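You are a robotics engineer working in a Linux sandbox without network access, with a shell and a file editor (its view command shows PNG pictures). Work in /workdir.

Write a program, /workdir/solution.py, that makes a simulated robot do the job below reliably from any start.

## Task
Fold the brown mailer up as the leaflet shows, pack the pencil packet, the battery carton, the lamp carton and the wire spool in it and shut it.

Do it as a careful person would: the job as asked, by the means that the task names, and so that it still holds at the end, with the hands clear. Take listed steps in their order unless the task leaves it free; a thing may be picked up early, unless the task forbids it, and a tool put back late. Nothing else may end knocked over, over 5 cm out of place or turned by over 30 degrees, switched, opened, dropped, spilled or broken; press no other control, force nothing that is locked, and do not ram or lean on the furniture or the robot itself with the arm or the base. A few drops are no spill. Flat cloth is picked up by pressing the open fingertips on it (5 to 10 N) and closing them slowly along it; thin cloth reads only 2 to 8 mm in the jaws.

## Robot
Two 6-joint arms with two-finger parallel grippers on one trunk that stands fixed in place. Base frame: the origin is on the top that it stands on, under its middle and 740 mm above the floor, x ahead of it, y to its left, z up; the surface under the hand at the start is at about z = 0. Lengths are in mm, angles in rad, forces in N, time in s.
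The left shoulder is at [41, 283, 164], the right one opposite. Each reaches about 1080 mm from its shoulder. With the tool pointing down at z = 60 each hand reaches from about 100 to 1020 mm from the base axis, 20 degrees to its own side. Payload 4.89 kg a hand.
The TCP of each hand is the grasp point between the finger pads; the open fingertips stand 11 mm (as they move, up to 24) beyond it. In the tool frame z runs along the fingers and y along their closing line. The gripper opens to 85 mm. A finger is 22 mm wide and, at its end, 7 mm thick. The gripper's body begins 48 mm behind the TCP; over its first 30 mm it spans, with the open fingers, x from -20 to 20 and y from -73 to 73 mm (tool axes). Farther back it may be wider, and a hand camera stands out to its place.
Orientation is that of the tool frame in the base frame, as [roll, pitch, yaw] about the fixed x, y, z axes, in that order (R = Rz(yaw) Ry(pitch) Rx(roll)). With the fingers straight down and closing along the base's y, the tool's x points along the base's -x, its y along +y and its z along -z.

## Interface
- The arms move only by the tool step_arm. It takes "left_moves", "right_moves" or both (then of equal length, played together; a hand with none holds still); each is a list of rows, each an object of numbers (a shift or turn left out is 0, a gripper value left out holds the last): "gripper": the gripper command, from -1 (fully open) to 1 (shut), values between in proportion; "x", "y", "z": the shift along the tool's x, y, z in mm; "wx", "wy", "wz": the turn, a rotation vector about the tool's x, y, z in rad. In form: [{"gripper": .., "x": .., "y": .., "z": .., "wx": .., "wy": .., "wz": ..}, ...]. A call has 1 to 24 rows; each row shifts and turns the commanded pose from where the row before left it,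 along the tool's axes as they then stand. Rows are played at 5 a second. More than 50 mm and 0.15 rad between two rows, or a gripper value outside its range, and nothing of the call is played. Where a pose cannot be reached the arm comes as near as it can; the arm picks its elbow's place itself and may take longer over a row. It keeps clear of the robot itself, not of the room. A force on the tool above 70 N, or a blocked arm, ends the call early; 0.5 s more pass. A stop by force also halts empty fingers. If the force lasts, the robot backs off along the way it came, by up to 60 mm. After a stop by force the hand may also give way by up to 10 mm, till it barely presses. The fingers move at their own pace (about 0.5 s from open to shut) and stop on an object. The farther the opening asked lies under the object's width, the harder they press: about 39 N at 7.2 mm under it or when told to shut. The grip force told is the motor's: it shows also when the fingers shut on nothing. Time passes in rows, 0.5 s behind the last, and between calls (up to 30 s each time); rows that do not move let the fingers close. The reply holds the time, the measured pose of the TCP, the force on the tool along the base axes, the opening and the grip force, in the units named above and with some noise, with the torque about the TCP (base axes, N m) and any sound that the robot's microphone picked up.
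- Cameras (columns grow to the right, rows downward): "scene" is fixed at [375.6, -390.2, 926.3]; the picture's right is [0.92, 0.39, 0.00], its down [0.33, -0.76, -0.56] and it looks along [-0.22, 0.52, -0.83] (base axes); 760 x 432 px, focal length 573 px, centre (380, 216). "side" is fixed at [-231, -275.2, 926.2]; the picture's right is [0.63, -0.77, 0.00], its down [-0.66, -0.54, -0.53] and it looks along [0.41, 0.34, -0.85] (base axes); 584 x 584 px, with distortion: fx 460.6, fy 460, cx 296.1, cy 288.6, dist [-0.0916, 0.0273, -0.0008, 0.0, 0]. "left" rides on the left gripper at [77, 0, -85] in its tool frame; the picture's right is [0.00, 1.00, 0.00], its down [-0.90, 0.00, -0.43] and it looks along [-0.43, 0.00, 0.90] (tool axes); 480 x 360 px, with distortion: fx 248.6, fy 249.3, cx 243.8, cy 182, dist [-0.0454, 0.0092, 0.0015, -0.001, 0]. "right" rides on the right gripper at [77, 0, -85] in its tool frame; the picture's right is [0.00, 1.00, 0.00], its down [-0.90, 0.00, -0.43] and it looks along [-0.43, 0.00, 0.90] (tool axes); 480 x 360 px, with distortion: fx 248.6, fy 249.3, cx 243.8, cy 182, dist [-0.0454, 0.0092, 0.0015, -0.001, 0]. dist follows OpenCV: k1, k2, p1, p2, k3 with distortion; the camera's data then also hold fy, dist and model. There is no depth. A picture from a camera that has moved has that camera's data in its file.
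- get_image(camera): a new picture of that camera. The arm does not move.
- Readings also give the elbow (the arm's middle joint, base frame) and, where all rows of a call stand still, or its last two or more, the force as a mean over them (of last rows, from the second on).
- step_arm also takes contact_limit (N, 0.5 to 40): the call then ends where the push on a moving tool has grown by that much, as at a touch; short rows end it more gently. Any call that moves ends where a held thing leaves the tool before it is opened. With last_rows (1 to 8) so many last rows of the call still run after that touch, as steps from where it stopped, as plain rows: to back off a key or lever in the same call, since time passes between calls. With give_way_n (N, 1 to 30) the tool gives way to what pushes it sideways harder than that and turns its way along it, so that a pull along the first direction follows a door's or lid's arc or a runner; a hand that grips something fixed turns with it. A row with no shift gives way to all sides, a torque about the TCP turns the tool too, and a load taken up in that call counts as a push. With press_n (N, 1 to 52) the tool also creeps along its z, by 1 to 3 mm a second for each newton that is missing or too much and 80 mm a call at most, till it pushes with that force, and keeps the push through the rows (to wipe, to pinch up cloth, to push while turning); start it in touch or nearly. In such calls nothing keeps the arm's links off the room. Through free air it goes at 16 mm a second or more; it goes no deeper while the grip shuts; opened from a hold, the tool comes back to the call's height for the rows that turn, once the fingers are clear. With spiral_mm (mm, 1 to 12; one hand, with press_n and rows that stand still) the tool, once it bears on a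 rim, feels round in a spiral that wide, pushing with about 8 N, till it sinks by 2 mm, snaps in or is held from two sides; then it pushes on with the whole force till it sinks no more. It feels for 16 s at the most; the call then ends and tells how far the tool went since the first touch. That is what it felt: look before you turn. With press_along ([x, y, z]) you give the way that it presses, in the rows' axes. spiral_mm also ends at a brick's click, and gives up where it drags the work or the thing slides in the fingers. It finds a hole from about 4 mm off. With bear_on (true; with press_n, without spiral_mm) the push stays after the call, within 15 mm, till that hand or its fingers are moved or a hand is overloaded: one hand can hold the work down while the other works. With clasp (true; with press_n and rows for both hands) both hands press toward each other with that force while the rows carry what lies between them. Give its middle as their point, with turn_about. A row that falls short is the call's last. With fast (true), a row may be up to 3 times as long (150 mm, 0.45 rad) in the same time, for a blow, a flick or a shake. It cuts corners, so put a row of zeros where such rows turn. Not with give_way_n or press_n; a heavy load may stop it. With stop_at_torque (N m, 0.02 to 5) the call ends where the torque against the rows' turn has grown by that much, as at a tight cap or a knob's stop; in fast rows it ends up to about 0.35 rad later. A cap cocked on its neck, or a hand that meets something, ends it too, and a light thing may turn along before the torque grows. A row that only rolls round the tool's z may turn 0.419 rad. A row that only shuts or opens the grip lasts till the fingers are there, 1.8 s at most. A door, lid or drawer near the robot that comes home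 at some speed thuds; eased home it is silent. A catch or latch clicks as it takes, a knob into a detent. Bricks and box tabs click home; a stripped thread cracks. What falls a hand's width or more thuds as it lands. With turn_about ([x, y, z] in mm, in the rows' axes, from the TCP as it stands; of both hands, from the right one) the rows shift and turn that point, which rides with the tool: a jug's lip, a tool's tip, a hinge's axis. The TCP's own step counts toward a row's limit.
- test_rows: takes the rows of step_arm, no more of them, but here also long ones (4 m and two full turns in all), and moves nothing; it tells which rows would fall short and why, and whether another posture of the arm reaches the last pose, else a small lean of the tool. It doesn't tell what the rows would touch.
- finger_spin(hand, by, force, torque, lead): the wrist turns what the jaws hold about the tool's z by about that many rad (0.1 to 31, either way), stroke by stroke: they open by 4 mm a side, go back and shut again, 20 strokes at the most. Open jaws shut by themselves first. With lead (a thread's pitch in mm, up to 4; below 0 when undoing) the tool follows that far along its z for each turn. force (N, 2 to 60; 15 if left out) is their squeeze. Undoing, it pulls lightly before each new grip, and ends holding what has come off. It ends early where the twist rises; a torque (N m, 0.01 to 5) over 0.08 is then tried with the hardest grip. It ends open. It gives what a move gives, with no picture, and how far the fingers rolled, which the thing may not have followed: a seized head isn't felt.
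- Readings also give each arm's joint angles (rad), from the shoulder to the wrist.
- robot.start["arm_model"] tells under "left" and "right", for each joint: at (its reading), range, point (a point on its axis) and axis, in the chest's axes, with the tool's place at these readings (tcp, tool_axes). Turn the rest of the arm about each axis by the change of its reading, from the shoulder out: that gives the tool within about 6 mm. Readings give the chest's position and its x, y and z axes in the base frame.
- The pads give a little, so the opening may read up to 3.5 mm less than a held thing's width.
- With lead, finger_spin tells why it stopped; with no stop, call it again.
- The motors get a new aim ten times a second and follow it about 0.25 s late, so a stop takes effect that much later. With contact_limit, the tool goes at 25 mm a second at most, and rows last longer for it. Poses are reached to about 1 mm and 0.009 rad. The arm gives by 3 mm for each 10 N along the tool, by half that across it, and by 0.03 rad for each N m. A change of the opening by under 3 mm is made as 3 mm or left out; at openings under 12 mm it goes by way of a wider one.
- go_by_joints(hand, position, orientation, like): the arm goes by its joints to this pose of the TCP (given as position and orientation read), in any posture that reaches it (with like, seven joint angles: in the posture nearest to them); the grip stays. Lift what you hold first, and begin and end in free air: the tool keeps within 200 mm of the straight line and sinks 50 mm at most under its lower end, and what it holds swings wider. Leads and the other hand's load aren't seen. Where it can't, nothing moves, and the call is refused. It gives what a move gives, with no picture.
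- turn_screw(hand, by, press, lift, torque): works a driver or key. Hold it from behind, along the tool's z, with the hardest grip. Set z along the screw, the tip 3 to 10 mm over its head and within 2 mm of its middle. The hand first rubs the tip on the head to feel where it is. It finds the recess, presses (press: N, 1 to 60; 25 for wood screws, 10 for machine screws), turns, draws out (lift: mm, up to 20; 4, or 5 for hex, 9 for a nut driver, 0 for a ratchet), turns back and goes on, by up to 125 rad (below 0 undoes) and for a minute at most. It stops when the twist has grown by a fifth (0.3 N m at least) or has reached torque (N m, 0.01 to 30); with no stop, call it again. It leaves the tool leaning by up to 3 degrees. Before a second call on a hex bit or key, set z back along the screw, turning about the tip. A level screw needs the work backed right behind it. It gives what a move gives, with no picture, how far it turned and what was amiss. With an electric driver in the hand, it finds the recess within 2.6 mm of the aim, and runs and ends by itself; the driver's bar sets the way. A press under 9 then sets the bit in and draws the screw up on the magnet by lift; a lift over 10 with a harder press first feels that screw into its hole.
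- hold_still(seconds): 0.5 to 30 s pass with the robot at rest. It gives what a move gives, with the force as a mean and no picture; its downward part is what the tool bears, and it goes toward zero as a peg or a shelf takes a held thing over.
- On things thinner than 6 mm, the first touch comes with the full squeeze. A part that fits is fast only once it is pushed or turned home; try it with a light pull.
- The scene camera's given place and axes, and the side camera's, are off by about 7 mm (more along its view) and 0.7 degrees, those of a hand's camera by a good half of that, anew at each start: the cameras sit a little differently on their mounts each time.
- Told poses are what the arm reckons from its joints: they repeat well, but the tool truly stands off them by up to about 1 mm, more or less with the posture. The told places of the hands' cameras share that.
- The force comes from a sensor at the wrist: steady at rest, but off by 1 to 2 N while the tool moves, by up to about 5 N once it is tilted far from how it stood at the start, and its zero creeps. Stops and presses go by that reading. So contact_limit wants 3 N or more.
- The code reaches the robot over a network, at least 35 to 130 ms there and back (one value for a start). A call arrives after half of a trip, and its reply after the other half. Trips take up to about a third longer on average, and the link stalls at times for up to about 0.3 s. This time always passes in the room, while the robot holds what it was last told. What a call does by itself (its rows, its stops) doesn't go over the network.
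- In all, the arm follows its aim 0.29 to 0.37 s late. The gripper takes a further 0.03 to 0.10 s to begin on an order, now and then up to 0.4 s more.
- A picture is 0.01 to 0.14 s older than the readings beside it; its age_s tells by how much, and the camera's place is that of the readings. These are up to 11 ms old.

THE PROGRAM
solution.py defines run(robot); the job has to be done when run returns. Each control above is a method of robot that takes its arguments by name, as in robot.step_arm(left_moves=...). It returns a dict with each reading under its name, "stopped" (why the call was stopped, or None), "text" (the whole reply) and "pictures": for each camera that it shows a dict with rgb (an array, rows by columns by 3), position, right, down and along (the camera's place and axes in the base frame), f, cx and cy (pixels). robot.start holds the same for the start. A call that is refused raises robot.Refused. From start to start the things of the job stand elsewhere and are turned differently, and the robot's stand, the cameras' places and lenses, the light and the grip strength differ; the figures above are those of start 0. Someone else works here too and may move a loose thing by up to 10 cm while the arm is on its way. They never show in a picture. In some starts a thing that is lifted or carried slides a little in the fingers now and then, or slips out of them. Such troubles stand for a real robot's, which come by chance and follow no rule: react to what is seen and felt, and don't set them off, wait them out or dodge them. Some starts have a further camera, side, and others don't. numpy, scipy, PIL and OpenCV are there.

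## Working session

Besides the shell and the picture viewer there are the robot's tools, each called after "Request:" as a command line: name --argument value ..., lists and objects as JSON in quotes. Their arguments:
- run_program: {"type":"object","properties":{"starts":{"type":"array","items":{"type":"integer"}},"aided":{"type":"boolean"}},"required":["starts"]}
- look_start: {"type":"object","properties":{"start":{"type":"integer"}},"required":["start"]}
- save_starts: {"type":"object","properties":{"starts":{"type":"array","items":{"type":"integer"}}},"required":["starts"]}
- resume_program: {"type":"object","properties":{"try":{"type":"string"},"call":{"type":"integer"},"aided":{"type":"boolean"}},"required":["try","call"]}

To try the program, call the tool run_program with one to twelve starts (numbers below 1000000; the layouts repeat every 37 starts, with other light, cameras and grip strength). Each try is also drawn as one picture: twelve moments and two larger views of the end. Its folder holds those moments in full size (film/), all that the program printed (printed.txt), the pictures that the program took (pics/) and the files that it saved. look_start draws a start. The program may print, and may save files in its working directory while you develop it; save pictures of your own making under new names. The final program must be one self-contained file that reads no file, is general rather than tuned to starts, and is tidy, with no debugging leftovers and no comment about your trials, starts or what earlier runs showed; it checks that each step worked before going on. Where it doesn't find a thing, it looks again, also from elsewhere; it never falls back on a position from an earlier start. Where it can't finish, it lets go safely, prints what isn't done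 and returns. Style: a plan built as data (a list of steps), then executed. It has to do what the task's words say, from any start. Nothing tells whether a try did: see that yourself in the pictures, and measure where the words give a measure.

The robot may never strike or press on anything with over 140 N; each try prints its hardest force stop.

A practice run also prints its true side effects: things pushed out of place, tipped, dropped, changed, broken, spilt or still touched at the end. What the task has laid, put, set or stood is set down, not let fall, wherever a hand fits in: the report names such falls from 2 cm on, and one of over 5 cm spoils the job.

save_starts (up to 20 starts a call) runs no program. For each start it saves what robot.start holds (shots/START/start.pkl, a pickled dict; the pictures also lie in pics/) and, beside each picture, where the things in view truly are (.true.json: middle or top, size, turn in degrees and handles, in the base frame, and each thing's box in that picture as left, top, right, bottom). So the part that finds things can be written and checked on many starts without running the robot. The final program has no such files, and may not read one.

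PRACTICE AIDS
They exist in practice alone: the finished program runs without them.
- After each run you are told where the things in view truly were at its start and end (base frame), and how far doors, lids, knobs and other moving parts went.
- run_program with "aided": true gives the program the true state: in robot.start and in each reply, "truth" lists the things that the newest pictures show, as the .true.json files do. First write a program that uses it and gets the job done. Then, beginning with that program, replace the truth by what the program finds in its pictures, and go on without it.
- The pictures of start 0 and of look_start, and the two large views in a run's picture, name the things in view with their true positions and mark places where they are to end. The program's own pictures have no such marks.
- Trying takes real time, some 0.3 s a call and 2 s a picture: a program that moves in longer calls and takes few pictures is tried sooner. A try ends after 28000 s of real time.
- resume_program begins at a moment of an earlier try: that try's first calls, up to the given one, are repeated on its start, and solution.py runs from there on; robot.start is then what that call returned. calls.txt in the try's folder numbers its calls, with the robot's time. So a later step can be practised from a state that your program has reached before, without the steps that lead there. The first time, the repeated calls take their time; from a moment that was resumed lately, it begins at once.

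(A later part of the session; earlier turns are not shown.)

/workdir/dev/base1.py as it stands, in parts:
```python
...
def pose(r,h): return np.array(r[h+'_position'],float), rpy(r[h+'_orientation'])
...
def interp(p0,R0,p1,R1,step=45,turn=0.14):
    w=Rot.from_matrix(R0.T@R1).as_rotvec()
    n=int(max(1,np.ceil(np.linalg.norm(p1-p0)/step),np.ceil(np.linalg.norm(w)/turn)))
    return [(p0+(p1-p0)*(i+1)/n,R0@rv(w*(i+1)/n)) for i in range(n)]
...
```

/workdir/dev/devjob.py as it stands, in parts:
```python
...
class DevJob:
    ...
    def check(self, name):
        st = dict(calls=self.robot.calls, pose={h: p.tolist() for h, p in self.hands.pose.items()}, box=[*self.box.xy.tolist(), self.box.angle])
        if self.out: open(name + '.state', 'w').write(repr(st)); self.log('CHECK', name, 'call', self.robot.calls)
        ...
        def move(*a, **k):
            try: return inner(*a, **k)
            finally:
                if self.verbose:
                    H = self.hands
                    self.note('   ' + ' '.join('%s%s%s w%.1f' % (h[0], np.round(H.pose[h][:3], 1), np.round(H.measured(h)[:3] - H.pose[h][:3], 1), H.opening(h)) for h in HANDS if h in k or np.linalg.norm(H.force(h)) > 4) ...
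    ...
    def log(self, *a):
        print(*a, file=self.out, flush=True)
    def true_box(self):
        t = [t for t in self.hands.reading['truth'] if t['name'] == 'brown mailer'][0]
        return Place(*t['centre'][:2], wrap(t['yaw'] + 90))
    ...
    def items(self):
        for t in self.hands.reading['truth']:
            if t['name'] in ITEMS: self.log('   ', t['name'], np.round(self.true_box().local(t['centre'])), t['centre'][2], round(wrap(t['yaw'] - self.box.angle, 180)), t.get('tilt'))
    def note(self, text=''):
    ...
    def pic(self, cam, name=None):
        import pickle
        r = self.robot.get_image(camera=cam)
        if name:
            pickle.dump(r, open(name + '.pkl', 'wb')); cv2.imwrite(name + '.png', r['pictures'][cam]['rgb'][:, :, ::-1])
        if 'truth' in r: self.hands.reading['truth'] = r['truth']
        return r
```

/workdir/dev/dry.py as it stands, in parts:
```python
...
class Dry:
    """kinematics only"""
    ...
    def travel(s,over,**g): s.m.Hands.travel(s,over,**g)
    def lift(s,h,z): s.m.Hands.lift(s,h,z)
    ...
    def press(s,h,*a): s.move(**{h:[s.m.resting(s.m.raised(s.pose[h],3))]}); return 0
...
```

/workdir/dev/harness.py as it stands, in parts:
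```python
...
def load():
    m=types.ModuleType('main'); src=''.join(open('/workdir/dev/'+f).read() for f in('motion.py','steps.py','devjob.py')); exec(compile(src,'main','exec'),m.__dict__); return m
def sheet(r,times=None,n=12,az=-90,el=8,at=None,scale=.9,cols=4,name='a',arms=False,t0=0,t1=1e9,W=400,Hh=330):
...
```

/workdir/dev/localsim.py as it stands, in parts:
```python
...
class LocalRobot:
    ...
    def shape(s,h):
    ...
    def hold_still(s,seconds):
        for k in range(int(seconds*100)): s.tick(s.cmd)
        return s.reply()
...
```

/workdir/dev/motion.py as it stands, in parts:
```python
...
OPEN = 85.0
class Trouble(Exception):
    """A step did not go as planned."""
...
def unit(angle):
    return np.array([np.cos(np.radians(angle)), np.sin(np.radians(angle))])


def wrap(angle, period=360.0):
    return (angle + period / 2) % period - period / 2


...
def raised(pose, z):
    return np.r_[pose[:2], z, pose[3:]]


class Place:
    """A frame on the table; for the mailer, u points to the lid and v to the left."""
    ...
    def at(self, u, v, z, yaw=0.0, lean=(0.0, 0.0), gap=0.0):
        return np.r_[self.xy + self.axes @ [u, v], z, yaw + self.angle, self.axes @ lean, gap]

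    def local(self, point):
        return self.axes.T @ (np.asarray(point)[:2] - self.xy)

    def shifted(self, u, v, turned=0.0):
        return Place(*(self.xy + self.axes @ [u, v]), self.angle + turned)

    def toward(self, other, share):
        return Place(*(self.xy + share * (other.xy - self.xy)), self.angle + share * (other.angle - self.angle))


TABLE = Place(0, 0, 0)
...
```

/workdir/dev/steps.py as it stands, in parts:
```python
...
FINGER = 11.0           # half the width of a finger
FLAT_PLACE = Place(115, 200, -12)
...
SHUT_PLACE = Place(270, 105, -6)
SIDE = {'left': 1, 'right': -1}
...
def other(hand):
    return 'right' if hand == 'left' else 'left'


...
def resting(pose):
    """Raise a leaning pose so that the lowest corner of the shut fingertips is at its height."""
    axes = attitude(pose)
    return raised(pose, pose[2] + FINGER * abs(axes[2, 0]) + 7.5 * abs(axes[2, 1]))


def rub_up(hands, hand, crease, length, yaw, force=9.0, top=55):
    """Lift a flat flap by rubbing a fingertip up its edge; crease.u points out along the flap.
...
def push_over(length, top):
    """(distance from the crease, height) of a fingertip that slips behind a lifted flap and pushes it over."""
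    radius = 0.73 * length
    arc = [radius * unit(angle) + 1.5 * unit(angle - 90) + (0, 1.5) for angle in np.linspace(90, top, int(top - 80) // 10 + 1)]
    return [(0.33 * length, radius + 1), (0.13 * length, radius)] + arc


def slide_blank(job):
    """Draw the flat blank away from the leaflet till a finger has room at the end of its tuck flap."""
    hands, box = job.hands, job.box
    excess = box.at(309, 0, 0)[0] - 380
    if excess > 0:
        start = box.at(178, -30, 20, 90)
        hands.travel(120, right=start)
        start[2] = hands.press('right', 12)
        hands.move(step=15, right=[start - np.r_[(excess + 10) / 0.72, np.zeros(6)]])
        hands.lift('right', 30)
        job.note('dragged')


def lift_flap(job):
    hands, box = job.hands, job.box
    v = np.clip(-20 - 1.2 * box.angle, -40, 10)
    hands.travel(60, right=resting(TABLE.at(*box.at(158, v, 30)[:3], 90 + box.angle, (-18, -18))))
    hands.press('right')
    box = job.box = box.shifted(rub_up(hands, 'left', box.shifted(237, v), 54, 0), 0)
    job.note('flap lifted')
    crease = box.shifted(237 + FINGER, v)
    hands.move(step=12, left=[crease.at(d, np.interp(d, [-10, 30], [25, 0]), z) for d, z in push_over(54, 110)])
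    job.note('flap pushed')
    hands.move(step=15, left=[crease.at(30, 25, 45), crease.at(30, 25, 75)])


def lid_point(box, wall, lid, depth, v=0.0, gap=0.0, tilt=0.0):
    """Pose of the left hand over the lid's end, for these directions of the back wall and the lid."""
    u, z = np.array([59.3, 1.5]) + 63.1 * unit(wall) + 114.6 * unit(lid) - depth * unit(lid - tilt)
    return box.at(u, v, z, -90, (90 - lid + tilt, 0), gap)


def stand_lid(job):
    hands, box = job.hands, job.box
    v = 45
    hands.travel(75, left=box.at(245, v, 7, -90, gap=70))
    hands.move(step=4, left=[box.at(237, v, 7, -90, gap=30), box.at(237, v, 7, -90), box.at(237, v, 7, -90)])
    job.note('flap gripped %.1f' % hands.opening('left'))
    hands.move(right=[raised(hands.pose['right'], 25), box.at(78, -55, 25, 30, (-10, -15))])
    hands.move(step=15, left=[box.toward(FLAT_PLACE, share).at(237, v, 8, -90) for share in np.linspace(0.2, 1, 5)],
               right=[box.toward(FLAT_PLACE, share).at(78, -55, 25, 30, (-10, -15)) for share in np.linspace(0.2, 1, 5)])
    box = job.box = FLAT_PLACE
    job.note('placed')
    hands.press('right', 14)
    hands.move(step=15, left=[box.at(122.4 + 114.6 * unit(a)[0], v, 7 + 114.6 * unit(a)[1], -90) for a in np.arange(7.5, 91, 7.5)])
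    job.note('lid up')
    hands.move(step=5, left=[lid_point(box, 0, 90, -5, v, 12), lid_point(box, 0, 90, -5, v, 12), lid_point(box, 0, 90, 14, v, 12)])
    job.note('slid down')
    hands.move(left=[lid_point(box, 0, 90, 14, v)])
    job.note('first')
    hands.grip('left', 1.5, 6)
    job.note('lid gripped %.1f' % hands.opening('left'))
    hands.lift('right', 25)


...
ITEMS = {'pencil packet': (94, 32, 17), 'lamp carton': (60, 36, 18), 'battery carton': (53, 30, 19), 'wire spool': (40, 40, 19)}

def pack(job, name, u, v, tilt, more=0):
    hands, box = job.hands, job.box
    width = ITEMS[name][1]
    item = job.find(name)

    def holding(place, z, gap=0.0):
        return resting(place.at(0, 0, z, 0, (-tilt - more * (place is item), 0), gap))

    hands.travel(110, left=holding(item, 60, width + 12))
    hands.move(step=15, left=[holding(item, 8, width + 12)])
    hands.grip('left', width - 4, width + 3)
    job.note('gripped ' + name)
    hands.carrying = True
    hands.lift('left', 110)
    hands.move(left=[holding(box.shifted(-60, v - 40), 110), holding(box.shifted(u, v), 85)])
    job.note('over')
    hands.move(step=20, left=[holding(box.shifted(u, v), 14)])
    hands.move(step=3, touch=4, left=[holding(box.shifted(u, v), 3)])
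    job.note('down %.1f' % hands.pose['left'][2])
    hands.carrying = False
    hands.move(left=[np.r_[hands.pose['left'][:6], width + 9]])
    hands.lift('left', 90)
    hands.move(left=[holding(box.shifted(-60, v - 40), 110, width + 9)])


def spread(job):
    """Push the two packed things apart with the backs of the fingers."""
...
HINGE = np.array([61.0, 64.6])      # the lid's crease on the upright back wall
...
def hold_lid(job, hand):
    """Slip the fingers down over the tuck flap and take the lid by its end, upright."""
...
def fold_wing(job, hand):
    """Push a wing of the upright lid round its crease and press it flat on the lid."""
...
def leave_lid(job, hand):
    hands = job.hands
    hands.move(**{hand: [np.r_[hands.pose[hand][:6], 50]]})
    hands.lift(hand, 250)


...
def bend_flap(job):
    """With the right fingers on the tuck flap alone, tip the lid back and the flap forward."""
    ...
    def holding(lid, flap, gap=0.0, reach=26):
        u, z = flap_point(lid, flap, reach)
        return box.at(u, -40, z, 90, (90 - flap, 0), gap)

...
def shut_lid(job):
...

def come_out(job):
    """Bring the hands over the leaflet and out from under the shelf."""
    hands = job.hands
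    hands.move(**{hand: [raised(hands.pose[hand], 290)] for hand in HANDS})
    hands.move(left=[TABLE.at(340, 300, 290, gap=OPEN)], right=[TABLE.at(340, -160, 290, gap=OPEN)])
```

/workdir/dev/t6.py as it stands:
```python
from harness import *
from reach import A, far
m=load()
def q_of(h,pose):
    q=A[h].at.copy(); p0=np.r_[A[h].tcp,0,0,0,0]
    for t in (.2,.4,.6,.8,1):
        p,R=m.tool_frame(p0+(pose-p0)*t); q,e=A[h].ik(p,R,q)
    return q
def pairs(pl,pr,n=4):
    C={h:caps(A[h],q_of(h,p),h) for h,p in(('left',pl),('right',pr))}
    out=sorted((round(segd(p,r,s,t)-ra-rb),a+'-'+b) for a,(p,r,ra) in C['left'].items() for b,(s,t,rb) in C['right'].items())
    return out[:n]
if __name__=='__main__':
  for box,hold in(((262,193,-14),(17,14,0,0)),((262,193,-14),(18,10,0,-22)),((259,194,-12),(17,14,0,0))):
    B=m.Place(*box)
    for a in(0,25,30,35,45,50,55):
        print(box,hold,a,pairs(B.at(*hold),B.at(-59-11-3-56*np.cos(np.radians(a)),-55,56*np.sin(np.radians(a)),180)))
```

Request:
resume_program --try "058_start2" --call 317 --aided true

```text
start 2: the program ran to its end; ended at 654 s after 18 calls; force stops 0; side effects: none; picture: runs/059_start2/film.png
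truly, at the start (base frame, mm): brown mailer middle [158.0, 210.0, 2.0], turned -99.0 degrees; pencil packet middle [211.0, -168.0, 13.0], turned -87.0 degrees; brown mailer inside top [162.0, 209.0, 3.0], turned -99.0 degrees; battery carton middle [149.0, -156.0, 14.0], turned -95.0 degrees; lamp carton middle [86.0, -178.0, 13.0], turned -84.0 degrees; wire spool middle [21.0, -159.0, 14.0], turned -90.0 degrees; mailer leaflet middle [551.0, 135.0, 133.0], turned -109.0 degrees; brown mailer tuck flap middle [420.0, 169.0, 2.0], turned to -0.0 degrees (shut 90.0, open 0.0); brown mailer lid middle [335.0, 182.0, 2.0], turned to -0.0 degrees (shut 90.0, open 0.0); brown mailer left lid wing middle [353.0, 291.0, 2.0], turned to 0.0 degrees (shut 90.0, open 0.0); brown mailer right lid wing middle [319.0, 73.0, 2.0], turned to 0.0 degrees (shut 90.0, open 0.0); calculator middle [620.0, -475.0, 10.0], turned -102.0 degrees; brown mailer back wall middle [248.0, 196.0, 2.0], turned to -0.0 degrees (shut 90.0, open 0.0); brown mailer left back ear middle [265.0, 316.0, 2.0], turned to 0.0 degrees (shut 90.0, open 0.0); brown mailer right back ear middle [227.0, 76.0, 2.0], turned to 0.0 degrees (shut 90.0, open 0.0); orange t-shirt middle [359.0, -441.0, 39.0], its own corners (two of the hem, then the upper outer ends) [[419.0, -417.0, 5.0], [368.0, -464.0, 5.0], [251.0, -430.0, 5.0], [334.0, -402.0, 5.0]], the middle of its top edge [343.0, -419.0, 80.0], 17% lying open
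truly, at the end (base frame, mm): brown mailer middle [272.0, 104.0, 2.0], turned -96.0 degrees; pencil packet middle [280.0, 167.0, 12.0], turned -4.0 degrees; brown mailer inside top [276.0, 104.0, 3.0], turned -96.0 degrees; battery carton middle [287.0, 45.0, 13.0], turned 0.0 degrees; lamp carton middle [291.0, 113.0, 12.0], turned -6.0 degrees; wire spool middle [234.0, 88.0, 13.0], turned -117.0 degrees; brown mailer lid middle [274.0, 104.0, 72.0], turned to 82.7 degrees (shut 90.0, open 0.0); brown mailer right wall top middle [262.0, 10.0, 65.0], turned to 90.8 degrees (shut 90.0, open 0.0); brown mailer right lid wing middle [261.0, 18.0, 49.0], turned to 89.3 degrees (shut 90.0, open 0.0); brown mailer left wall top middle [281.0, 199.0, 64.0], turned to 93.4 degrees (shut 90.0, open 0.0); brown mailer tuck flap middle [217.0, 110.0, 51.0], turned to 95.7 degrees (shut 90.0, open 0.0); brown mailer right inner wall middle [263.0, 14.0, 33.0], turned to 88.5 degrees (shut 90.0, open 0.0); brown mailer right outer wall middle [262.0, 6.0, 33.0], turned to 89.6 degrees (shut 90.0, open 0.0); brown mailer right back ear middle [295.0, 7.0, 32.0], turned to 89.5 degrees (shut 90.0, open 0.0); brown mailer right front ear middle [229.0, 13.0, 32.0], turned to 89.5 degrees (shut 90.0, open 0.0); brown mailer left lid wing middle [279.0, 192.0, 49.0], turned to 89.1 degrees (shut 90.0, open 0.0)
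truly, parts that move: brown mailer tuck flap turns from 90 (shut) to 0 (open) degrees: -0 at the start, -0 to 117 on the way, 95.7 at the end; brown mailer lid turns from 90 (shut) to 0 (open) degrees: -0 at the start, -57.4 to 83.5 on the way, 82.7 at the end; brown mailer left lid wing turns from 90 (shut) to 0 (open) degrees: 0 at the start, 0 to 172 on the way, 89.1 at the end; brown mailer right lid wing turns from 90 (shut) to 0 (open) degrees: 0 at the start, 0 to 172 on the way, 89.3 at the end; brown mailer back wall turns from 90 (shut) to 0 (open) degrees: -0 at the start, -0 to 90.8 on the way, 90.5 at the end; brown mailer left back ear turns from 90 (shut) to 0 (open) degrees: 0 at the start, 0 to 0 on the way, 0 at the end; brown mailer right back ear turns from 90 (shut) to 0 (open) degrees: 0 at the start, 0 to 89.7 on the way, 89.5 at the end; brown mailer right wall top turns from 90 (shut) to 0 (open) degrees: 92.6 at the start, 90.8 to 92.9 on the way, 90.8 at the end
```

```bash
/workdir/dev/L
```

```text
[-26.6 -25. ] [243.9  82.9  84.3  84.  -19.9   2.1  44.4]
622.9 (162, 78, -20, 46) (273 105 2|-6 t0) llw=89 tf=104 l=69 rlw=89 L[ 0  1 12] R[2 0 2]w44.7/4  
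624.1 (165, 80, -14, 52) (272 105 2|-6 t0) llw=89 tf=103 l=71 rlw=89 L[ 0  1 12] R[ 4 -1  2]  
625.2 (170, 84, -7, 58) (272 105 2|-6 t0) llw=89 tf=100 l=77 rlw=89 L[ 0  1 12] R[3 0 2]  
626.4 (175, 88, 0, 62) (272 105 2|-6 t0) llw=89 tf=97 l=82 rlw=89 L[ 0  1 12] R[4 0 4]  
627.4 (178, 88, 0, 62) (272 105 2|-6 t0) llw=89 tf=97 l=82 rlw=89 L[ 0  1 12] R[ 3 -4 12]w62.7/5  
628.4 (180, 88, 0, 62) (272 105 2|-6 t0) llw=89 tf=97 l=82 rlw=89 L[ 0  2 12] R[ 5 -4 18]w63.6/8  
629.4 (182, 88, 0, 62) (272 105 2|-6 t0) llw=89 tf=97 l=82 rlw=89 L[ 0  2 12] R[ 8 -6 23]w64.5/10  
CHECK down call 325
631.2 eased (272 105 2|-6 t0) llw=89 tf=97 l=82 rlw=89 L[ 0  2 12] R[2 0 8]  
632.2 off (272 105 2|-6 t0) llw=89 tf=97 l=82 rlw=89 L[ 0  2 12] R[1 0 0]  
636.5 pressed (272 105 2|-6 t0) llw=89 l=83 tf=95 rlw=89 L[ 0  2 12] R[ -3 -10  37]  
637.7 pressed (272 105 2|-6 t0) llw=89 l=84 tf=95 rlw=89 L[ 0  2 11] R[ -3 -13  45]  
638.6 off (272 105 2|-6 t0) llw=89 l=83 tf=96 rlw=89 L[ 0  2 12] R[ 1  0 -1]  
639.8 left off (272 104 2|-6 t0) l=83 llw=89 tf=96 rlw=89 L[ 0 -1  0] R[ 0  0 -1]  
650.4 later (272 104 2|-6 t0) l=83 tf=96 llw=89 rlw=89 L[0 0 0] R[ 0  0 -1]  
```

```bash
cd /workdir; python3 - <<'E'
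import cv2,numpy as np,glob
a=cv2.imread('runs/059_start2/end.png'); f=sorted(glob.glob('runs/059_start2/film/*'))[-1]; b=cv2.imread(f); print(b.shape)
h,w=b.shape[:2]
b=cv2.resize(b[int(h*.25):int(h*.65),int(w*.3):int(w*.62)],None,fx=4,fy=4,interpolation=cv2.INTER_CUBIC); a=cv2.resize(a,None,fx=b.shape[0]/360,fy=b.shape[0]/360)
cv2.imwrite('tmp/a.png',np.hstack([a[:b.shape[0]],b[:a.shape[0]]]))
E
```

```text
(400, 640, 3)
```

View /workdir/tmp/a.png

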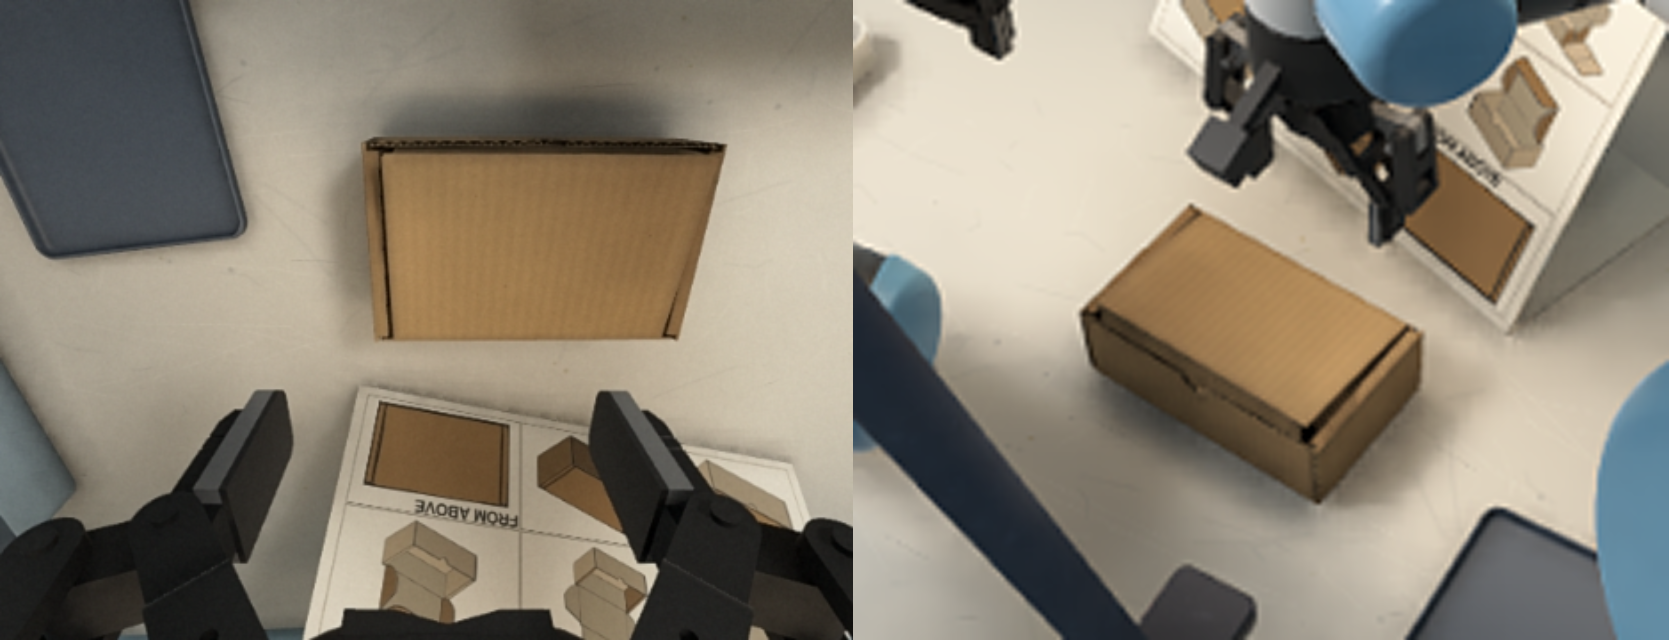

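```bash
cd /workdir/dev; python3 - <<'E'
s=open('steps.py').read()
a=s.index("def come_out")
s=s[:a]+'''def seat_lid(job):
    """Press the lid home with the rear fingertip, then with the shut fingers behind its front edge."""
    hands, box = job.hands, job.box

    def on_lid(lid, along, lean, gap):
        u, z = HINGE + along * unit(lid) + 1.5 * unit(lid - 90) - gap / 2 * unit(-lean)
        return box.at(u, -25, z, 90, (lean, 0), gap)

    for point in ((162, 78, -20, 46), (165, 80, -14, 52), (170, 84, -7, 58), (175, 88, 0, 62), (178, 88, 0, 62), (181, 88, 0, 62)):
        hands.move(step=8, right=[on_lid(*point)]); job.note(str(point))
    hands.lift('right', 90)
    job.note('off')


'''+s[a:]
s=s.replace("def pack(job, name, u, v, tilt, more=0):","def pack(job, name, u, v, tilt, more=0, turned=0):").replace("holding(box.shifted(u, v), ","holding(box.shifted(u, v, turned), ")
open('steps.py','w').write(s)
s=open('devjob.py').read()
s=s.replace("""        for t in self.hands.reading['truth']:
            if t['name'] in ITEMS: self.log('   ', t['name'], np.round(self.true_box().local(t['centre'])), t['centre'][2], round(wrap(t['yaw'] - self.box.angle, 180)), t.get('tilt'))""",
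"""        self.log('   ', *['%s%s z%d a%d' % (t['name'][:3], np.round(self.true_box().local(t['centre'])).astype(int), t['centre'][2], round(wrap(t['yaw'] - self.box.angle, 180))) for t in sorted(self.hands.reading['truth'], key=lambda t: t['name']) if t['name'] in ITEMS])""")
open('devjob.py','w').write(s)
E
./mk 053 tray <<'E'
job.hide=True; job.pic('side'); job.box=job.true_box(); box=job.box
hands.move(left=[box.at(0,130,130,0),TABLE.at(330,330,250,-45)])
hands.move(step=3,right=[raised(hands.pose['right'],32.5)]); hands.move(step=15,right=[box.toward(SHUT_PLACE,s).at(0,-94.5,32.5) for s in (.25,.5,.75,1)])
hands.move(right=[np.r_[hands.pose['right'][:6],24]]); hands.lift('right',90); box=job.box=job.true_box()
hands.move(right=[box.at(0,-180,130),TABLE.at(360,-130,230,-60),TABLE.at(440,-50,292,-60)])
hands.move(left=[box.at(-20,150,150,-45),box.at(-80,0,120,-45)]); job.note('there'); job.check('parked')
pack(job,'pencil packet',7,31,0); pack(job,'battery carton',26,-33,9); spread(job); job.items()
pack(job,'lamp carton',25,7,9); pack(job,'wire spool',-21,-27,-14,-6,8); job.pic('left','l2'); job.items(); job.note()
hands.move(left=[box.at(-40,60,150,0), box.at(0,150,250,-45)]); hands.move(right=[box.at(90,-170,220,0)]); job.pic('side'); job.box=job.true_box(); job.check('packed')
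note=job.note
def both(t=''): note(t); job.items()
job.note=both
hold_lid(job,'left'); fold_wing(job,'right'); leave_lid(job,'left'); hands.move(left=[job.box.at(70,170,250,0)]); job.box=job.true_box(); hold_lid(job,'right'); fold_wing(job,'left'); job.check('wings'); job.box=job.true_box()
hands.move(left=[job.box.at(0,150,200,-90)])
bend_flap(job); job.note=note; job.check('flap'); job.box=job.true_box(); shut_lid(job); job.check('tucked'); seat_lid(job); job.check('seated'); box=job.box
hands.move(right=[box.at(-42,-25,80,90)]); hands.move(step=2,right=[box.at(-42,-25,62,90)]); job.note('pressed'); hands.move(step=2,right=[box.at(-42,-25,59,90)]); job.note('pressed'); hands.lift('right',100); job.note('off')
hands.lift('left',100); job.note('left off'); hands.reading=robot.hold_still(seconds=10); job.note('later'); hands.move(right=[box.at(0,-60,220,0,gap=OPEN)],left=[box.at(0,200,200,-90)]); job.pic('right','end')
E
```

```text
(no output)
```

Request:
resume_program --try "053_start2" --call 200 --aided true

```text
start 2: the program ran to its end; ended at 640 s after 118 calls; force stops 0; side effects: none; picture: runs/060_start2/film.png
truly, at the start (base frame, mm): brown mailer middle [158.0, 210.0, 2.0], turned -99.0 degrees; pencil packet middle [211.0, -168.0, 13.0], turned -87.0 degrees; brown mailer inside top [162.0, 209.0, 3.0], turned -99.0 degrees; battery carton middle [149.0, -156.0, 14.0], turned -95.0 degrees; lamp carton middle [86.0, -178.0, 13.0], turned -84.0 degrees; wire spool middle [21.0, -159.0, 14.0], turned -90.0 degrees; mailer leaflet middle [551.0, 135.0, 133.0], turned -109.0 degrees; brown mailer tuck flap middle [420.0, 169.0, 2.0], turned to -0.0 degrees (shut 90.0, open 0.0); brown mailer lid middle [335.0,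 182.0, 2.0], turned to -0.0 degrees (shut 90.0, open 0.0); brown mailer left lid wing middle [353.0, 291.0, 2.0], turned to 0.0 degrees (shut 90.0, open 0.0); brown mailer right lid wing middle [319.0, 73.0, 2.0], turned to 0.0 degrees (shut 90.0, open 0.0); calculator middle [620.0, -475.0, 10.0], turned -102.0 degrees; brown mailer back wall middle [248.0, 196.0, 2.0], turned to -0.0 degrees (shut 90.0, open 0.0); brown mailer left back ear middle [265.0, 316.0, 2.0], turned to 0.0 degrees (shut 90.0, open 0.0); brown mailer right back ear middle [227.0, 76.0, 2.0], turned to 0.0 degrees (shut 90.0, open 0.0); orange t-shirt middle [359.0, -441.0, 39.0], its own corners (two of the hem, then the upper outer ends) [[419.0, -417.0, 5.0], [368.0, -464.0, 5.0], [251.0, -430.0, 5.0], [334.0, -402.0, 5.0]], the middle of its top edge [343.0, -419.0, 80.0], 17% lying open
truly, at the end (base frame, mm): brown mailer middle [275.0, 102.0, 2.0], turned -96.0 degrees; pencil packet middle [284.0, 163.0, 12.0], turned -4.0 degrees; battery carton middle [294.0, 44.0, 13.0], turned 3.0 degrees; lamp carton middle [296.0, 109.0, 12.0], turned -6.0 degrees; wire spool middle [243.0, 81.0, 13.0], turned -109.0 degrees; brown mailer right wall top middle [265.0, 7.0, 65.0], turned to 84.7 degrees (shut 90.0, open 0.0); brown mailer lid middle [275.0, 102.0, 62.0], turned to 91.3 degrees (shut 90.0, open 0.0); brown mailer left wall top middle [284.0, 197.0, 64.0], turned to 93.4 degrees (shut 90.0, open 0.0); brown mailer right lid wing middle [266.0, 15.0, 39.0], turned to 89.3 degrees (shut 90.0, open 0.0); brown mailer right inner wall middle [265.0, 11.0, 34.0], turned to 94.6 degrees (shut 90.0, open 0.0); brown mailer right outer wall middle [264.0, 4.0, 33.0], turned to 89.6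 degrees (shut 90.0, open 0.0); brown mailer right front ear middle [232.0, 11.0, 32.0], turned to 89.5 degrees (shut 90.0, open 0.0); brown mailer right back ear middle [297.0, 4.0, 31.0], turned to 89.5 degrees (shut 90.0, open 0.0); brown mailer back wall middle [333.0, 96.0, 33.0], turned to 91.0 degrees (shut 90.0, open 0.0); brown mailer front wall middle [216.0, 108.0, 33.0], turned to 89.3 degrees (shut 90.0, open 0.0); brown mailer tuck flap middle [219.0, 108.0, 32.0], turned to 88.3 degrees (shut 90.0, open 0.0)
truly, parts that move: brown mailer tuck flap turns from 90 (shut) to 0 (open) degrees: -0 at the start, -0 to 117.2 on the way, 88.3 at the end; brown mailer lid turns from 90 (shut) to 0 (open) degrees: -0 at the start, -58.4 to 91.3 on the way, 91.3 at the end; brown mailer left lid wing turns from 90 (shut) to 0 (open) degrees: 0 at the start, 0 to 172 on the way, 89.6 at the end; brown mailer right lid wing turns from 90 (shut) to 0 (open) degrees: 0 at the start, 0 to 172 on the way, 89.3 at the end; brown mailer back wall turns from 90 (shut) to 0 (open) degrees: -0 at the start, -0 to 91 on the way, 91 at the end; brown mailer left back ear turns from 90 (shut) to 0 (open) degrees: 0 at the start, 0 to 0 on the way, 0 at the end; brown mailer right back ear turns from 90 (shut) to 0 (open) degrees: 0 at the start, 0 to 89.6 on the way, 89.5 at the end; brown mailer right wall top turns from 90 (shut) to 0 (open) degrees: 85.1 at the start, 84.7 to 85.1 on the way, 84.7 at the end
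```

```bash
/workdir/dev/L
```

```text
437.7 there (271 106 2|-6 t0) l=-12 L[0 0 0] R[1 0 0]  
CHECK parked call 208
443.9 gripped pencil packet (271 106 2|-6 t0) tf=15 l=-12 L[0 0 0]w31.2/44 R[ 1  0 -1]  
448.8 over (271 106 2|-6 t0) l=-12 tf=15 L[0 0 0]w31.2/45 R[ 1 -1 -1]  
452.2 down 4.4 (271 106 2|-6 t0) l=-12 L[0 0 2]w31.2/44 R[ 1  0 -1]  
463.6 gripped battery carton (271 106 2|-6 t0) tf=15 l=-12 L[1 0 0]w30.0/45 R[0 0 0]  
468.9 over (271 106 2|-6 t0) l=-12 tf=15 L[1 0 0]w30.0/45 R[ 0 -1 -1]  
472.3 down 7.7 (271 106 2|-6 t0) l=-12 L[1 0 0]w30.0/45 R[ 0  0 -1]  
481.5 spread (271 105 2|-6 t0)  L[0 1 8] R[ 1  0 -1]  
    bat[ 29 -55] z13 a10 lam[-156 -299] z13 a-78 pen[ 7 56] z12 a0 wir[-222 -287] z14 a-84
491.6 gripped lamp carton (272 103 2|-6 t0) tf=15 l=-12 L[0 0 0]w35.1/45 R[ 0  0 -1]  
496.8 over (272 103 2|-6 t0) l=-12 tf=15 L[1 0 0]w35.1/44 R[ 0  0 -1]  
500.1 down 7.1 (272 103 2|-6 t0) l=-12 L[1 0 1]w35.1/45 R[ 1  0 -1]  
510.5 gripped wire spool (272 103 2|-6 t0) tf=15 l=-12 L[-1  0  0]w39.9/44 R[ 0 -1  0]  
514.5 over (272 103 2|-6 t0) l=-12 L[-1  0  0]w39.9/45 R[1 0 0]  
517.6 down 9.6 (272 103 2|-6 t0)  L[0 0 2]w39.9/44 R[0 0 0]  
    bat[ 29 -55] z13 a10 lam[23  9] z12 a0 pen[ 7 61] z12 a2 wir[-22 -23] z13 a77
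521.7  (272 103 2|-6 t0) l=-12 tf=15 L[0 0 1] R[ 1 -1  0]  
CHECK packed call 261
536.0 lid held (271 103 2|-6 t0) tf=2 l=-2 L[0 0 2]w3.3/40 R[1 0 0]  
    bat[ 27 -55] z13 a10 lam[22  9] z12 a0 pen[ 6 61] z12 a2 wir[-24 -25] z13 a77
541.4 wing pushed (276 103 2|-5 t0) rlw=172 tf=1 L[3 2 1]w3.3/40 R[-3 -3  0]  
    bat[ 26 -56] z13 a10 lam[21  9] z12 a1 pen[ 5 61] z12 a3 wir[-25 -25] z13 a78
545.8 wing left (275 103 2|-6 t0) rlw=89 L[0 0 2]w2.7/40 R[ 0  0 -1]  
    bat[ 26 -56] z13 a10 lam[21  9] z12 a0 pen[ 4 61] z12 a3 wir[-27 -25] z13 a78
562.2 lid held (275 103 2|-6 t0) tf=2 rlw=89 l=-2 L[ 0 -1  0] R[ 0  0 -1]w3.3/40  
    bat[ 25 -56] z13 a9 lam[20  9] z12 a0 pen[ 4 61] z12 a2 wir[-28 -25] z13 a78
567.7 wing pushed (279 103 2|-7 t0) llw=172 tf=1 l=-1 rlw=89 L[-2  2  0] R[ 3 -2 -1]w3.3/40  
    bat[ 26 -55] z13 a8 lam[21  9] z12 a-1 pen[ 4 61] z12 a1 wir[-28 -25] z13 a76
572.1 wing left (277 103 2|-6 t0) rlw=89 l=-1 llw=90 L[0 0 0] R[ 1 -2  4]w2.7/40  
    bat[ 25 -56] z13 a9 lam[21  9] z12 a0 pen[ 4 62] z12 a2 wir[-30 -24] z12 a77
CHECK wings call 282
579.7 flap held (275 104 2|-6 t0) tf=3 l=-4 rlw=89 llw=90 L[0 0 0] R[1 0 2]w2.7/39  
    bat[ 25 -57] z13 a9 lam[20  8] z12 a0 pen[ 3 61] z12 a2 wir[-30 -24] z13 a77
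584.1 steadied (274 104 2|-6 t0) tf=3 llw=90 l=-4 rlw=89 L[-4  1 15] R[1 0 3]w2.7/39  
    bat[ 25 -57] z13 a9 lam[20  8] z12 a0 pen[ 4 61] z12 a2 wir[-30 -24] z13 a77
587.3 flap bent (275 103 2|-6 t0) tf=117 rlw=89 l=-58 llw=90 L[ 1  1 13] R[1 3 2]w2.7/40  
    bat[ 26 -56] z13 a10 lam[21  9] z12 a0 pen[ 3 61] z12 a2 wir[-30 -24] z13 a77
592.0 flap left (275 103 2|-6 t0) llw=90 tf=59 rlw=89 l=-16 L[ 1  2 13] R[2 1 0]  
    bat[ 25 -56] z13 a9 lam[20  8] z12 a0 pen[ 3 61] z12 a2 wir[-30 -24] z13 a77
CHECK flap call 292
596.4 (62, 50, 40, 10) (275 103 2|-6 t0) tf=59 llw=90 l=-16 rlw=89 L[ 1  1 13] R[0 0 0]  
598.2 (80, 60, 40, 10) (275 103 2|-6 t0) tf=59 llw=90 l=-8 rlw=89 L[ 0  1 12] R[ 1  1 -1]  
600.5 (95, 66, 40, 10) (275 103 2|-6 t0) tf=64 llw=90 l=6 rlw=89 L[ 1  1 13] R[1 1 0]  
602.1 (108, 76, 40, 8) (275 103 2|-6 t0) tf=75 llw=90 l=17 rlw=89 L[ 1  1 12] R[0 0 1]  
603.5 (118, 90, 39, 4) (275 103 2|-6 t0) tf=92 llw=90 l=26 rlw=89 L[ 1  1 12] R[0 0 2]  
604.6 (126, 102, 37, -2) (275 103 2|-6 t0) tf=102 llw=90 l=33 rlw=89 L[ 1  1 12] R[-1  0  2]  
606.5 (135, 110, 35, -8) (275 103 2|-6 t0) llw=90 tf=110 l=43 rlw=89 L[ 1  1 12] R[-1  2  3]  
607.7 (145, 112, 33, -14) (275 103 2|-6 t0) llw=90 tf=111 l=51 rlw=89 L[ 1  1 12] R[-2  1  3]w44.4/4  
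608.9 (153, 112, 31, -18) (275 103 2|-6 t0) llw=90 tf=112 l=60 rlw=89 L[ 1  1 12] R[-2  1  4]  
609.9 (159, 111, 29, -20) (275 103 2|-6 t0) llw=90 tf=111 l=66 rlw=89 L[ 1  1 12] R[-3  2  4]  
CHECK tucked call 303
611.6 (162, 78, -20, 46) (275 102 2|-6 t0) llw=90 tf=104 l=69 rlw=89 L[ 1  2 12] R[4 0 2]  
612.8 (165, 80, -14, 52) (275 102 2|-6 t0) llw=90 tf=103 l=71 rlw=89 L[ 1  1 12] R[4 1 2]  
614.0 (170, 84, -7, 58) (275 102 2|-6 t0) llw=90 tf=100 l=77 rlw=89 L[ 1  1 12] R[3 0 2]  
615.1 (175, 88, 0, 62) (275 102 2|-6 t0) llw=90 tf=96 l=83 rlw=89 L[ 1  2 12] R[2 1 1]  
616.1 (178, 88, 0, 62) (275 102 2|-6 t0) llw=90 tf=93 l=86 rlw=89 L[ 0  1 12] R[0 0 2]  
617.1 (181, 88, 0, 62) (275 102 2|-6 t0) llw=90 tf=90 l=89 rlw=89 L[ 1  2 12] R[1 1 2]  
618.1 off (275 102 2|-6 t0) llw=90 l=89 tf=90 rlw=89 L[ 1  1 12] R[1 0 0]  
CHECK seated call 310
622.4 pressed (275 102 2|-6 t0) llw=90 l=91 tf=89 rlw=89 L[ 0  1 12] R[1 0 2]  
623.6 pressed (275 102 2|-6 t0) llw=90 l=91 tf=88 rlw=89 L[ 0  1 12] R[ 0 -1  8]  
624.6 off (275 102 2|-6 t0) llw=90 l=91 tf=88 rlw=89 L[ 0  1 12] R[ 1  0 -1]  
625.6 left off (275 102 2|-6 t0) l=91 llw=90 tf=88 rlw=89 L[0 0 0] R[1 0 0]  
636.1 later (275 102 2|-6 t0) l=91 llw=90 tf=88 rlw=89 L[0 0 0] R[ 1  0 -1]  
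```

```bash
cd /workdir/dev
cat > t16.py <<'E'
from dry import *
from multiprocessing import Pool
S=[(96,219,-36),(79,240,10),(158,210,-9),(104,230,-14),(49,176,-38),(142,238,-29),(110,180,12),(122,227,3),(83,228,9),(145,161,-29),(50,188,10),(55,222,-13),(119,160,17),(45,245,20),(160,245,20),(45,155,-40),(45,245,-40),(160,155,-40),(45,155,20),(160,155,0)]
def rub(hands,hand,crease,length,yaw,force=9,top=55):
    f=lambda o,z:crease.at(11+o,0,z,yaw)
    hands.travel(80,**{hand:f(length+8,20)}); hands.move(**{hand:[f(length+8,0),f(*length*m.unit(30)),f(*length*m.unit(top))]}); return 0
m.rub_up=rub
def go(p):
    B=m.Place(*p); j=Dry(m,B,m.TABLE.at(340,330,290),m.TABLE.at(260,60,330))
    m.slide_blank(j); ex=max(0,B.at(309,0,0)[0]-380); j.box=m.Place(p[0]-(ex+10)*(ex>0),p[1],p[2])
    m.lift_flap(j); m.stand_lid(j)
    return p,j.box.xy,[o for o in j.out if not o.startswith(('lid up','slid','first','lid gr'))]
with Pool(2) as P:
    for p,b,o in P.map(go,S): print(p,*o,sep=' | ')
E
python3 t16.py
```

```text
(96, 219, -36) | flap lifted: arms=12(cam-knuck) | flap pushed: arms=3(cam-rear) | flap gripped 3: arms=19(rear-knuck) | placed: arms=14(rear-knuck) pole=-16(r:w2)
(79, 240, 10) | flap lifted: arms=18(shoulder-rear) leaf=12(l:rear) | flap pushed: arms=13(cam-rear) | flap gripped 3: arms=18(shoulder-w3) elbow=-0(l) | placed: arms=-6(shoulder-knuck) elbow=-0(l)
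(158, 210, -9) | flap lifted: arms=18(cam-knuck) | flap pushed: arms=8(cam-rear) | placed: pole=9(r:w2)
(104, 230, -14) | flap lifted: arms=17(cam-knuck) | flap pushed: arms=7(cam-rear) | placed: pole=-0(r:w2)
(49, 176, -38) | flap lifted: pole=17(r:cam) arms=12(cam-knuck) | flap pushed: arms=2(cam-rear) pole=17(r:cam) | flap gripped 3: pole=17(r:cam) arms=19(rear-knuck) | placed: arms=13(rear-knuck) pole=-42(r:w2)
(142, 238, -29) | flap lifted: arms=14(cam-knuck) | flap pushed: arms=5(cam-rear) | flap gripped 3: arms=21(rear-knuck) | placed: arms=16(rear-knuck) pole=-4(r:w2)
(110, 180, 12) | flap lifted: arms=22(cam-knuck) | flap pushed: arms=14(cam-rear)
(122, 227, 3) | flap lifted: arms=21(cam-knuck) | flap pushed: arms=11(cam-rear) | placed: arms=14(shoulder-knuck)
(83, 228, 9) | flap lifted: arms=22(cam-knuck) | flap pushed: arms=13(cam-rear) | flap gripped 3: elbow=0(l) | placed: elbow=0(l) arms=6(shoulder-knuck)
(145, 161, -29) | flap lifted: arms=14(cam-knuck) leaf=10(l:rear) | flap pushed: arms=5(cam-rear) | flap gripped 3: arms=21(rear-knuck) | placed: arms=16(rear-knuck) pole=1(r:cam)
(50, 188, 10) | flap lifted: arms=22(cam-knuck) | flap pushed: arms=13(cam-rear) | flap gripped 3: elbow=1(l) | placed: elbow=1(l)
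(55, 222, -13) | flap lifted: arms=17(cam-knuck) | flap pushed: arms=7(cam-rear) | placed: pole=-8(r:w2)
(119, 160, 17) | flap lifted: arms=22(cam-knuck) | flap pushed: arms=15(cam-w3)
(45, 245, 20) | flap lifted: arms=-13(shoulder-rear) | flap pushed: arms=-8(shoulder-w3) | flap gripped 3: arms=-38(shoulder-rear) elbow=-6(l) self=-7(l:w1-base) joint=-0(l:2) | placed: arms=-47(shoulder-rear) self=-5(l:w1-base) joint=0(l:2) elbow=-6(l)
(160, 245, 20) | dragged: arms=-2(fing-w3) | flap lifted: arms=15(shoulder-knuck) | flap pushed: arms=14(cam-w3) | flap gripped 3: arms=-5(shoulder-w3) elbow=-3(l) joint=3(l:2) | placed: arms=-11(shoulder-knuck) joint=3(l:2) elbow=-2(l)
(45, 155, -40) | flap lifted: pole=14(r:cam) arms=11(cam-knuck) | flap pushed: arms=1(cam-rear) pole=14(r:cam) | flap gripped 3: arms=18(rear-knuck) pole=14(r:cam) | placed: arms=12(rear-knuck) pole=-43(r:w2)
(45, 245, -40) | flap lifted: pole=15(r:w2) arms=11(cam-knuck) | flap pushed: arms=1(cam-rear) pole=15(r:w2) | flap gripped 3: arms=18(rear-knuck) pole=15(r:w2) | placed: arms=12(rear-knuck) pole=-54(r:w2)
(160, 155, -40) | flap lifted: leaf=-7(l:rear) arms=11(cam-knuck) | flap pushed: arms=1(cam-rear) | flap gripped 3: arms=18(rear-knuck) | placed: arms=12(rear-knuck) pole=10(r:cam)
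(45, 155, 20) | flap lifted: arms=22(cam-knuck) | flap pushed: arms=14(cam-w3) | flap gripped 3: joint=4(l:2) elbow=-2(l) | placed: elbow=-2(l) pole=16(r:cam)
(160, 155, 0) | flap lifted: arms=21(cam-knuck) | flap pushed: arms=10(cam-rear) | placed: pole=-4(r:cam)
```

```bash
cd /workdir/dev; python3 - <<'E'
s=open('steps.py').read()
a=s.index("def slide_blank"); b=s.index("def lid_point")
s=s[:a]+'''def slide_blank(job):
    """Draw the flat blank to where both hands reach its tuck flap, clear of the leaflet and the tray."""
    hands = job.hands
    for _ in range(5):
        box = job.box
        goal = np.array([360 - 291 * unit(box.angle)[0], 200 - 0.6 * box.angle])
        shift = goal - box.xy
        if abs(shift[0]) < 9 and abs(shift[1]) < 16:
            return
        u, v = box.local((250, 110) - shift / 2)
        u = np.clip(u, 140, 215)
        start = box.at(u, np.clip(v, -115, 115) if u > 175 else np.clip(v, -70, 70), 20, 45 - box.angle)
        hands.travel(120, right=start)
        start[2] = hands.press('right', 12)
        hands.move(step=15, right=[start + np.r_[shift * 1.2, np.zeros(5)]])
        hands.lift('right', 30)
        job.note('dragged %s' % shift.round())
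        job.survey()
    raise Trouble('the blank could not be drawn into place')


def lift_flap(job):
    hands, box = job.hands, job.box
    v = np.clip(-20 - 1.2 * box.angle, -40, 10)
    hands.travel(60, right=resting(box.at(156, v, 30, 90, (-17, -20))))
    hands.press('right')
    box = job.box = box.shifted(rub_up(hands, 'left', box.shifted(237, v), 54, 0), 0)
    job.note('flap lifted')
    crease = box.shifted(237 + FINGER, v)
    hands.move(step=12, left=[crease.at(d, np.interp(d, [-10, 30], [25, 0]), z) for d, z in push_over(54, 110)])
    job.note('flap pushed')
    hands.move(step=15, left=[crease.at(30, 25, 45), crease.at(30, 25, 75)])


'''+s[b:]
s=s.replace("""    hands.move(right=[raised(hands.pose['right'], 25), box.at(78, -55, 25, 30, (-10, -15))])
    hands.move(step=15, left=[box.toward(FLAT_PLACE, share).at(237, v, 8, -90) for share in np.linspace(0.2, 1, 5)],
               right=[box.toward(FLAT_PLACE, share).at(78, -55, 25, 30, (-10, -15)) for share in np.linspace(0.2, 1, 5)])
""","""    hands.move(right=[raised(hands.pose['right'], 25), FLAT_PLACE.at(80, -55, 25, 30, (-6, -15))])
    hands.move(step=15, left=[box.toward(FLAT_PLACE, share).at(237, v, 8, -90) for share in np.linspace(0.2, 1, 5)])
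""")
open('steps.py','w').write(s)
E
python3 - <<'E'
s=open('/workdir/dev/t16.py').read()
a=s.index('def go'); 
s=s[:a]+'''def go(p):
    B=m.Place(*p); j=Dry(m,B,m.TABLE.at(330,420,290),m.TABLE.at(260,60,330))
    def survey(): j.box=m.Place(360-291*m.unit(p[2])[0],200-.6*p[2],p[2])
    j.survey=survey
    m.slide_blank(j); m.lift_flap(j); m.stand_lid(j)
    return p,j.box.xy,[o for o in j.out if not o.startswith(('lid up','slid','first','lid gr'))]
with Pool(2) as P:
    for p,b,o in P.map(go,S[:2]+S[4:5]+S[6:]): print(p,*o,sep=' | ')
'''
open('/workdir/dev/t16.py','w').write(s)
E
python3 t16.py
```

```text
(96, 219, -36) | flap lifted: arms=22(cam-knuck) leaf=15(l:rear) | flap pushed: arms=12(cam-rear)
(79, 240, 10) | dragged [ -6. : arms=7(shoulder-knuck) | flap lifted: arms=22(cam-knuck) leaf=13(l:rear) | flap pushed: arms=12(cam-rear)
(49, 176, -38) | flap lifted: arms=22(cam-knuck) leaf=13(l:rear) | flap pushed: arms=12(cam-rear)
(110, 180, 12) | flap lifted: arms=22(cam-knuck) leaf=11(l:rear) | flap pushed: arms=12(cam-rear)
(122, 227, 3) | flap lifted: arms=22(cam-knuck) | flap pushed: arms=12(cam-rear)
(83, 228, 9) | dragged [-10. : arms=20(shoulder-knuck) | flap lifted: arms=22(cam-knuck) leaf=15(l:rear) | flap pushed: arms=12(cam-rear)
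(145, 161, -29) | flap lifted: arms=22(cam-knuck) | flap pushed: arms=12(cam-rear)
(50, 188, 10) | flap lifted: arms=22(cam-knuck) leaf=13(l:rear) | flap pushed: arms=12(cam-rear)
(55, 222, -13) | flap lifted: arms=22(cam-knuck) | flap pushed: arms=12(cam-rear)
(119, 160, 17) | flap lifted: arms=18(shoulder-knuck) leaf=4(l:rear) | flap pushed: arms=12(cam-rear) | flap gripped 3: elbow=1(l) | placed: elbow=1(l)
(45, 245, 20) | dragged [ 42. : arms=-42(shoulder-knuck) | flap lifted: leaf=-0(l:rear) arms=22(cam-knuck) | flap pushed: arms=12(cam-rear) | flap gripped 3: elbow=1(l) | placed: elbow=1(l)
(160, 245, 20) | flap lifted: leaf=-0(l:rear) arms=22(cam-knuck) | flap pushed: arms=12(cam-rear) | flap gripped 3: elbow=1(l) | placed: elbow=1(l)
(45, 155, -40) | flap lifted: arms=22(cam-knuck) leaf=11(l:rear) | flap pushed: arms=12(cam-rear)
(45, 245, -40) | flap lifted: arms=22(cam-knuck) leaf=11(l:rear) | flap pushed: arms=12(cam-rear)
(160, 155, -40) | flap lifted: arms=22(cam-knuck) leaf=11(l:rear) | flap pushed: arms=12(cam-rear)
(45, 155, 20) | flap lifted: leaf=-0(l:rear) arms=22(cam-knuck) | flap pushed: arms=12(cam-rear) | flap gripped 3: elbow=1(l) | placed: elbow=1(l)
(160, 155, 0) | flap lifted: arms=22(cam-knuck) | flap pushed: arms=12(cam-rear)
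```

```bash
cd /workdir/dev; python3 - <<'E'
s=open('steps.py').read()
s=s.replace("""        u, v = box.local((250, 110) - shift / 2)
        u = np.clip(u, 140, 215)
        start = box.at(u, np.clip(v, -115, 115) if u > 175 else np.clip(v, -70, 70), 20, 45 - box.angle)
""","""        spots = [box.at(u, v, 20, 45 - box.angle) for u, v in ((160, -55), (160, 0), (160, 55), (192, -113), (192, 113), (205, 0))]
        start = min(spots, key=lambda spot: np.linalg.norm(spot[:2] + shift / 2 - (250, 100)))
""")
s=s.replace("goal = np.array([360 - 291 * unit(box.angle)[0], 200 - 0.6 * box.angle])","goal = np.array([357 - 0.4 * max(box.angle, 0) - 291 * unit(box.angle)[0], 200 - 0.6 * box.angle])")
open('steps.py','w').write(s)
E
cat > t17.py <<'E'
from dry import *
T=m.TABLE
j=Dry(m,None,T.at(516,221,290),T.at(535,-167,290))
PARK=dict(left=T.at(400,400,290),right=T.at(400,-120,290))
j.move(left=[T.at(400,260,290)],right=[PARK['right']]); j.move(left=[PARK['left']]); j.note('out')
V=dict(right=[T.at(215,150,280,0,(15,0)),T.at(230,190,260,90),T.at(240,130,250,170,(-10,0))],left=[T.at(230,200,280,0,(15,0)),T.at(230,110,260,-90),T.at(250,170,250,-165,(-10,0))])
for h in('left','right'):
    for p in V[h]: j.move(**{h:[p]}); j.note(h[0]+str(p[3]))
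    j.move(**{h:[PARK[h]]}); j.note('park')
print(*j.out,sep='\n')
def lookpose(B,h): s=m.SIDE[h]; return B.at(-25,s*150,170)
for nm,B,holders in (('wall',m.WALL_PLACE,dict(left=[(17,13,3,-12,(4,10)),(2,48,3),(0,90,120)],right=[(2,-142,3)])),('pack',m.PACK_PLACE,dict(right=[(0,-94.5,25)])),('shut',m.SHUT_PLACE,dict(right=[(0,-94.5,25)],left=[(-10,102,58,-90,(0,24))]))):
    for h,L in holders.items():
        for p in L:
            o=m.other(h); j=Dry(m,B,**{h:B.at(*p),o:lookpose(B,o)}); j.move(**{o:[lookpose(B,o)]}); j.note('x'); print(nm,h,p,j.out)
E
python3 t17.py
```

```text
out: shelf=17(r:w2)
wall left (17, 13, 3, -12, (4, 10)) []
wall left (2, 48, 3) []
wall left (0, 90, 120) []
wall right (2, -142, 3) []
pack right (0, -94.5, 25) []
shut right (0, -94.5, 25) []
shut left (-10, 102, 58, -90, (0, 24)) []
```

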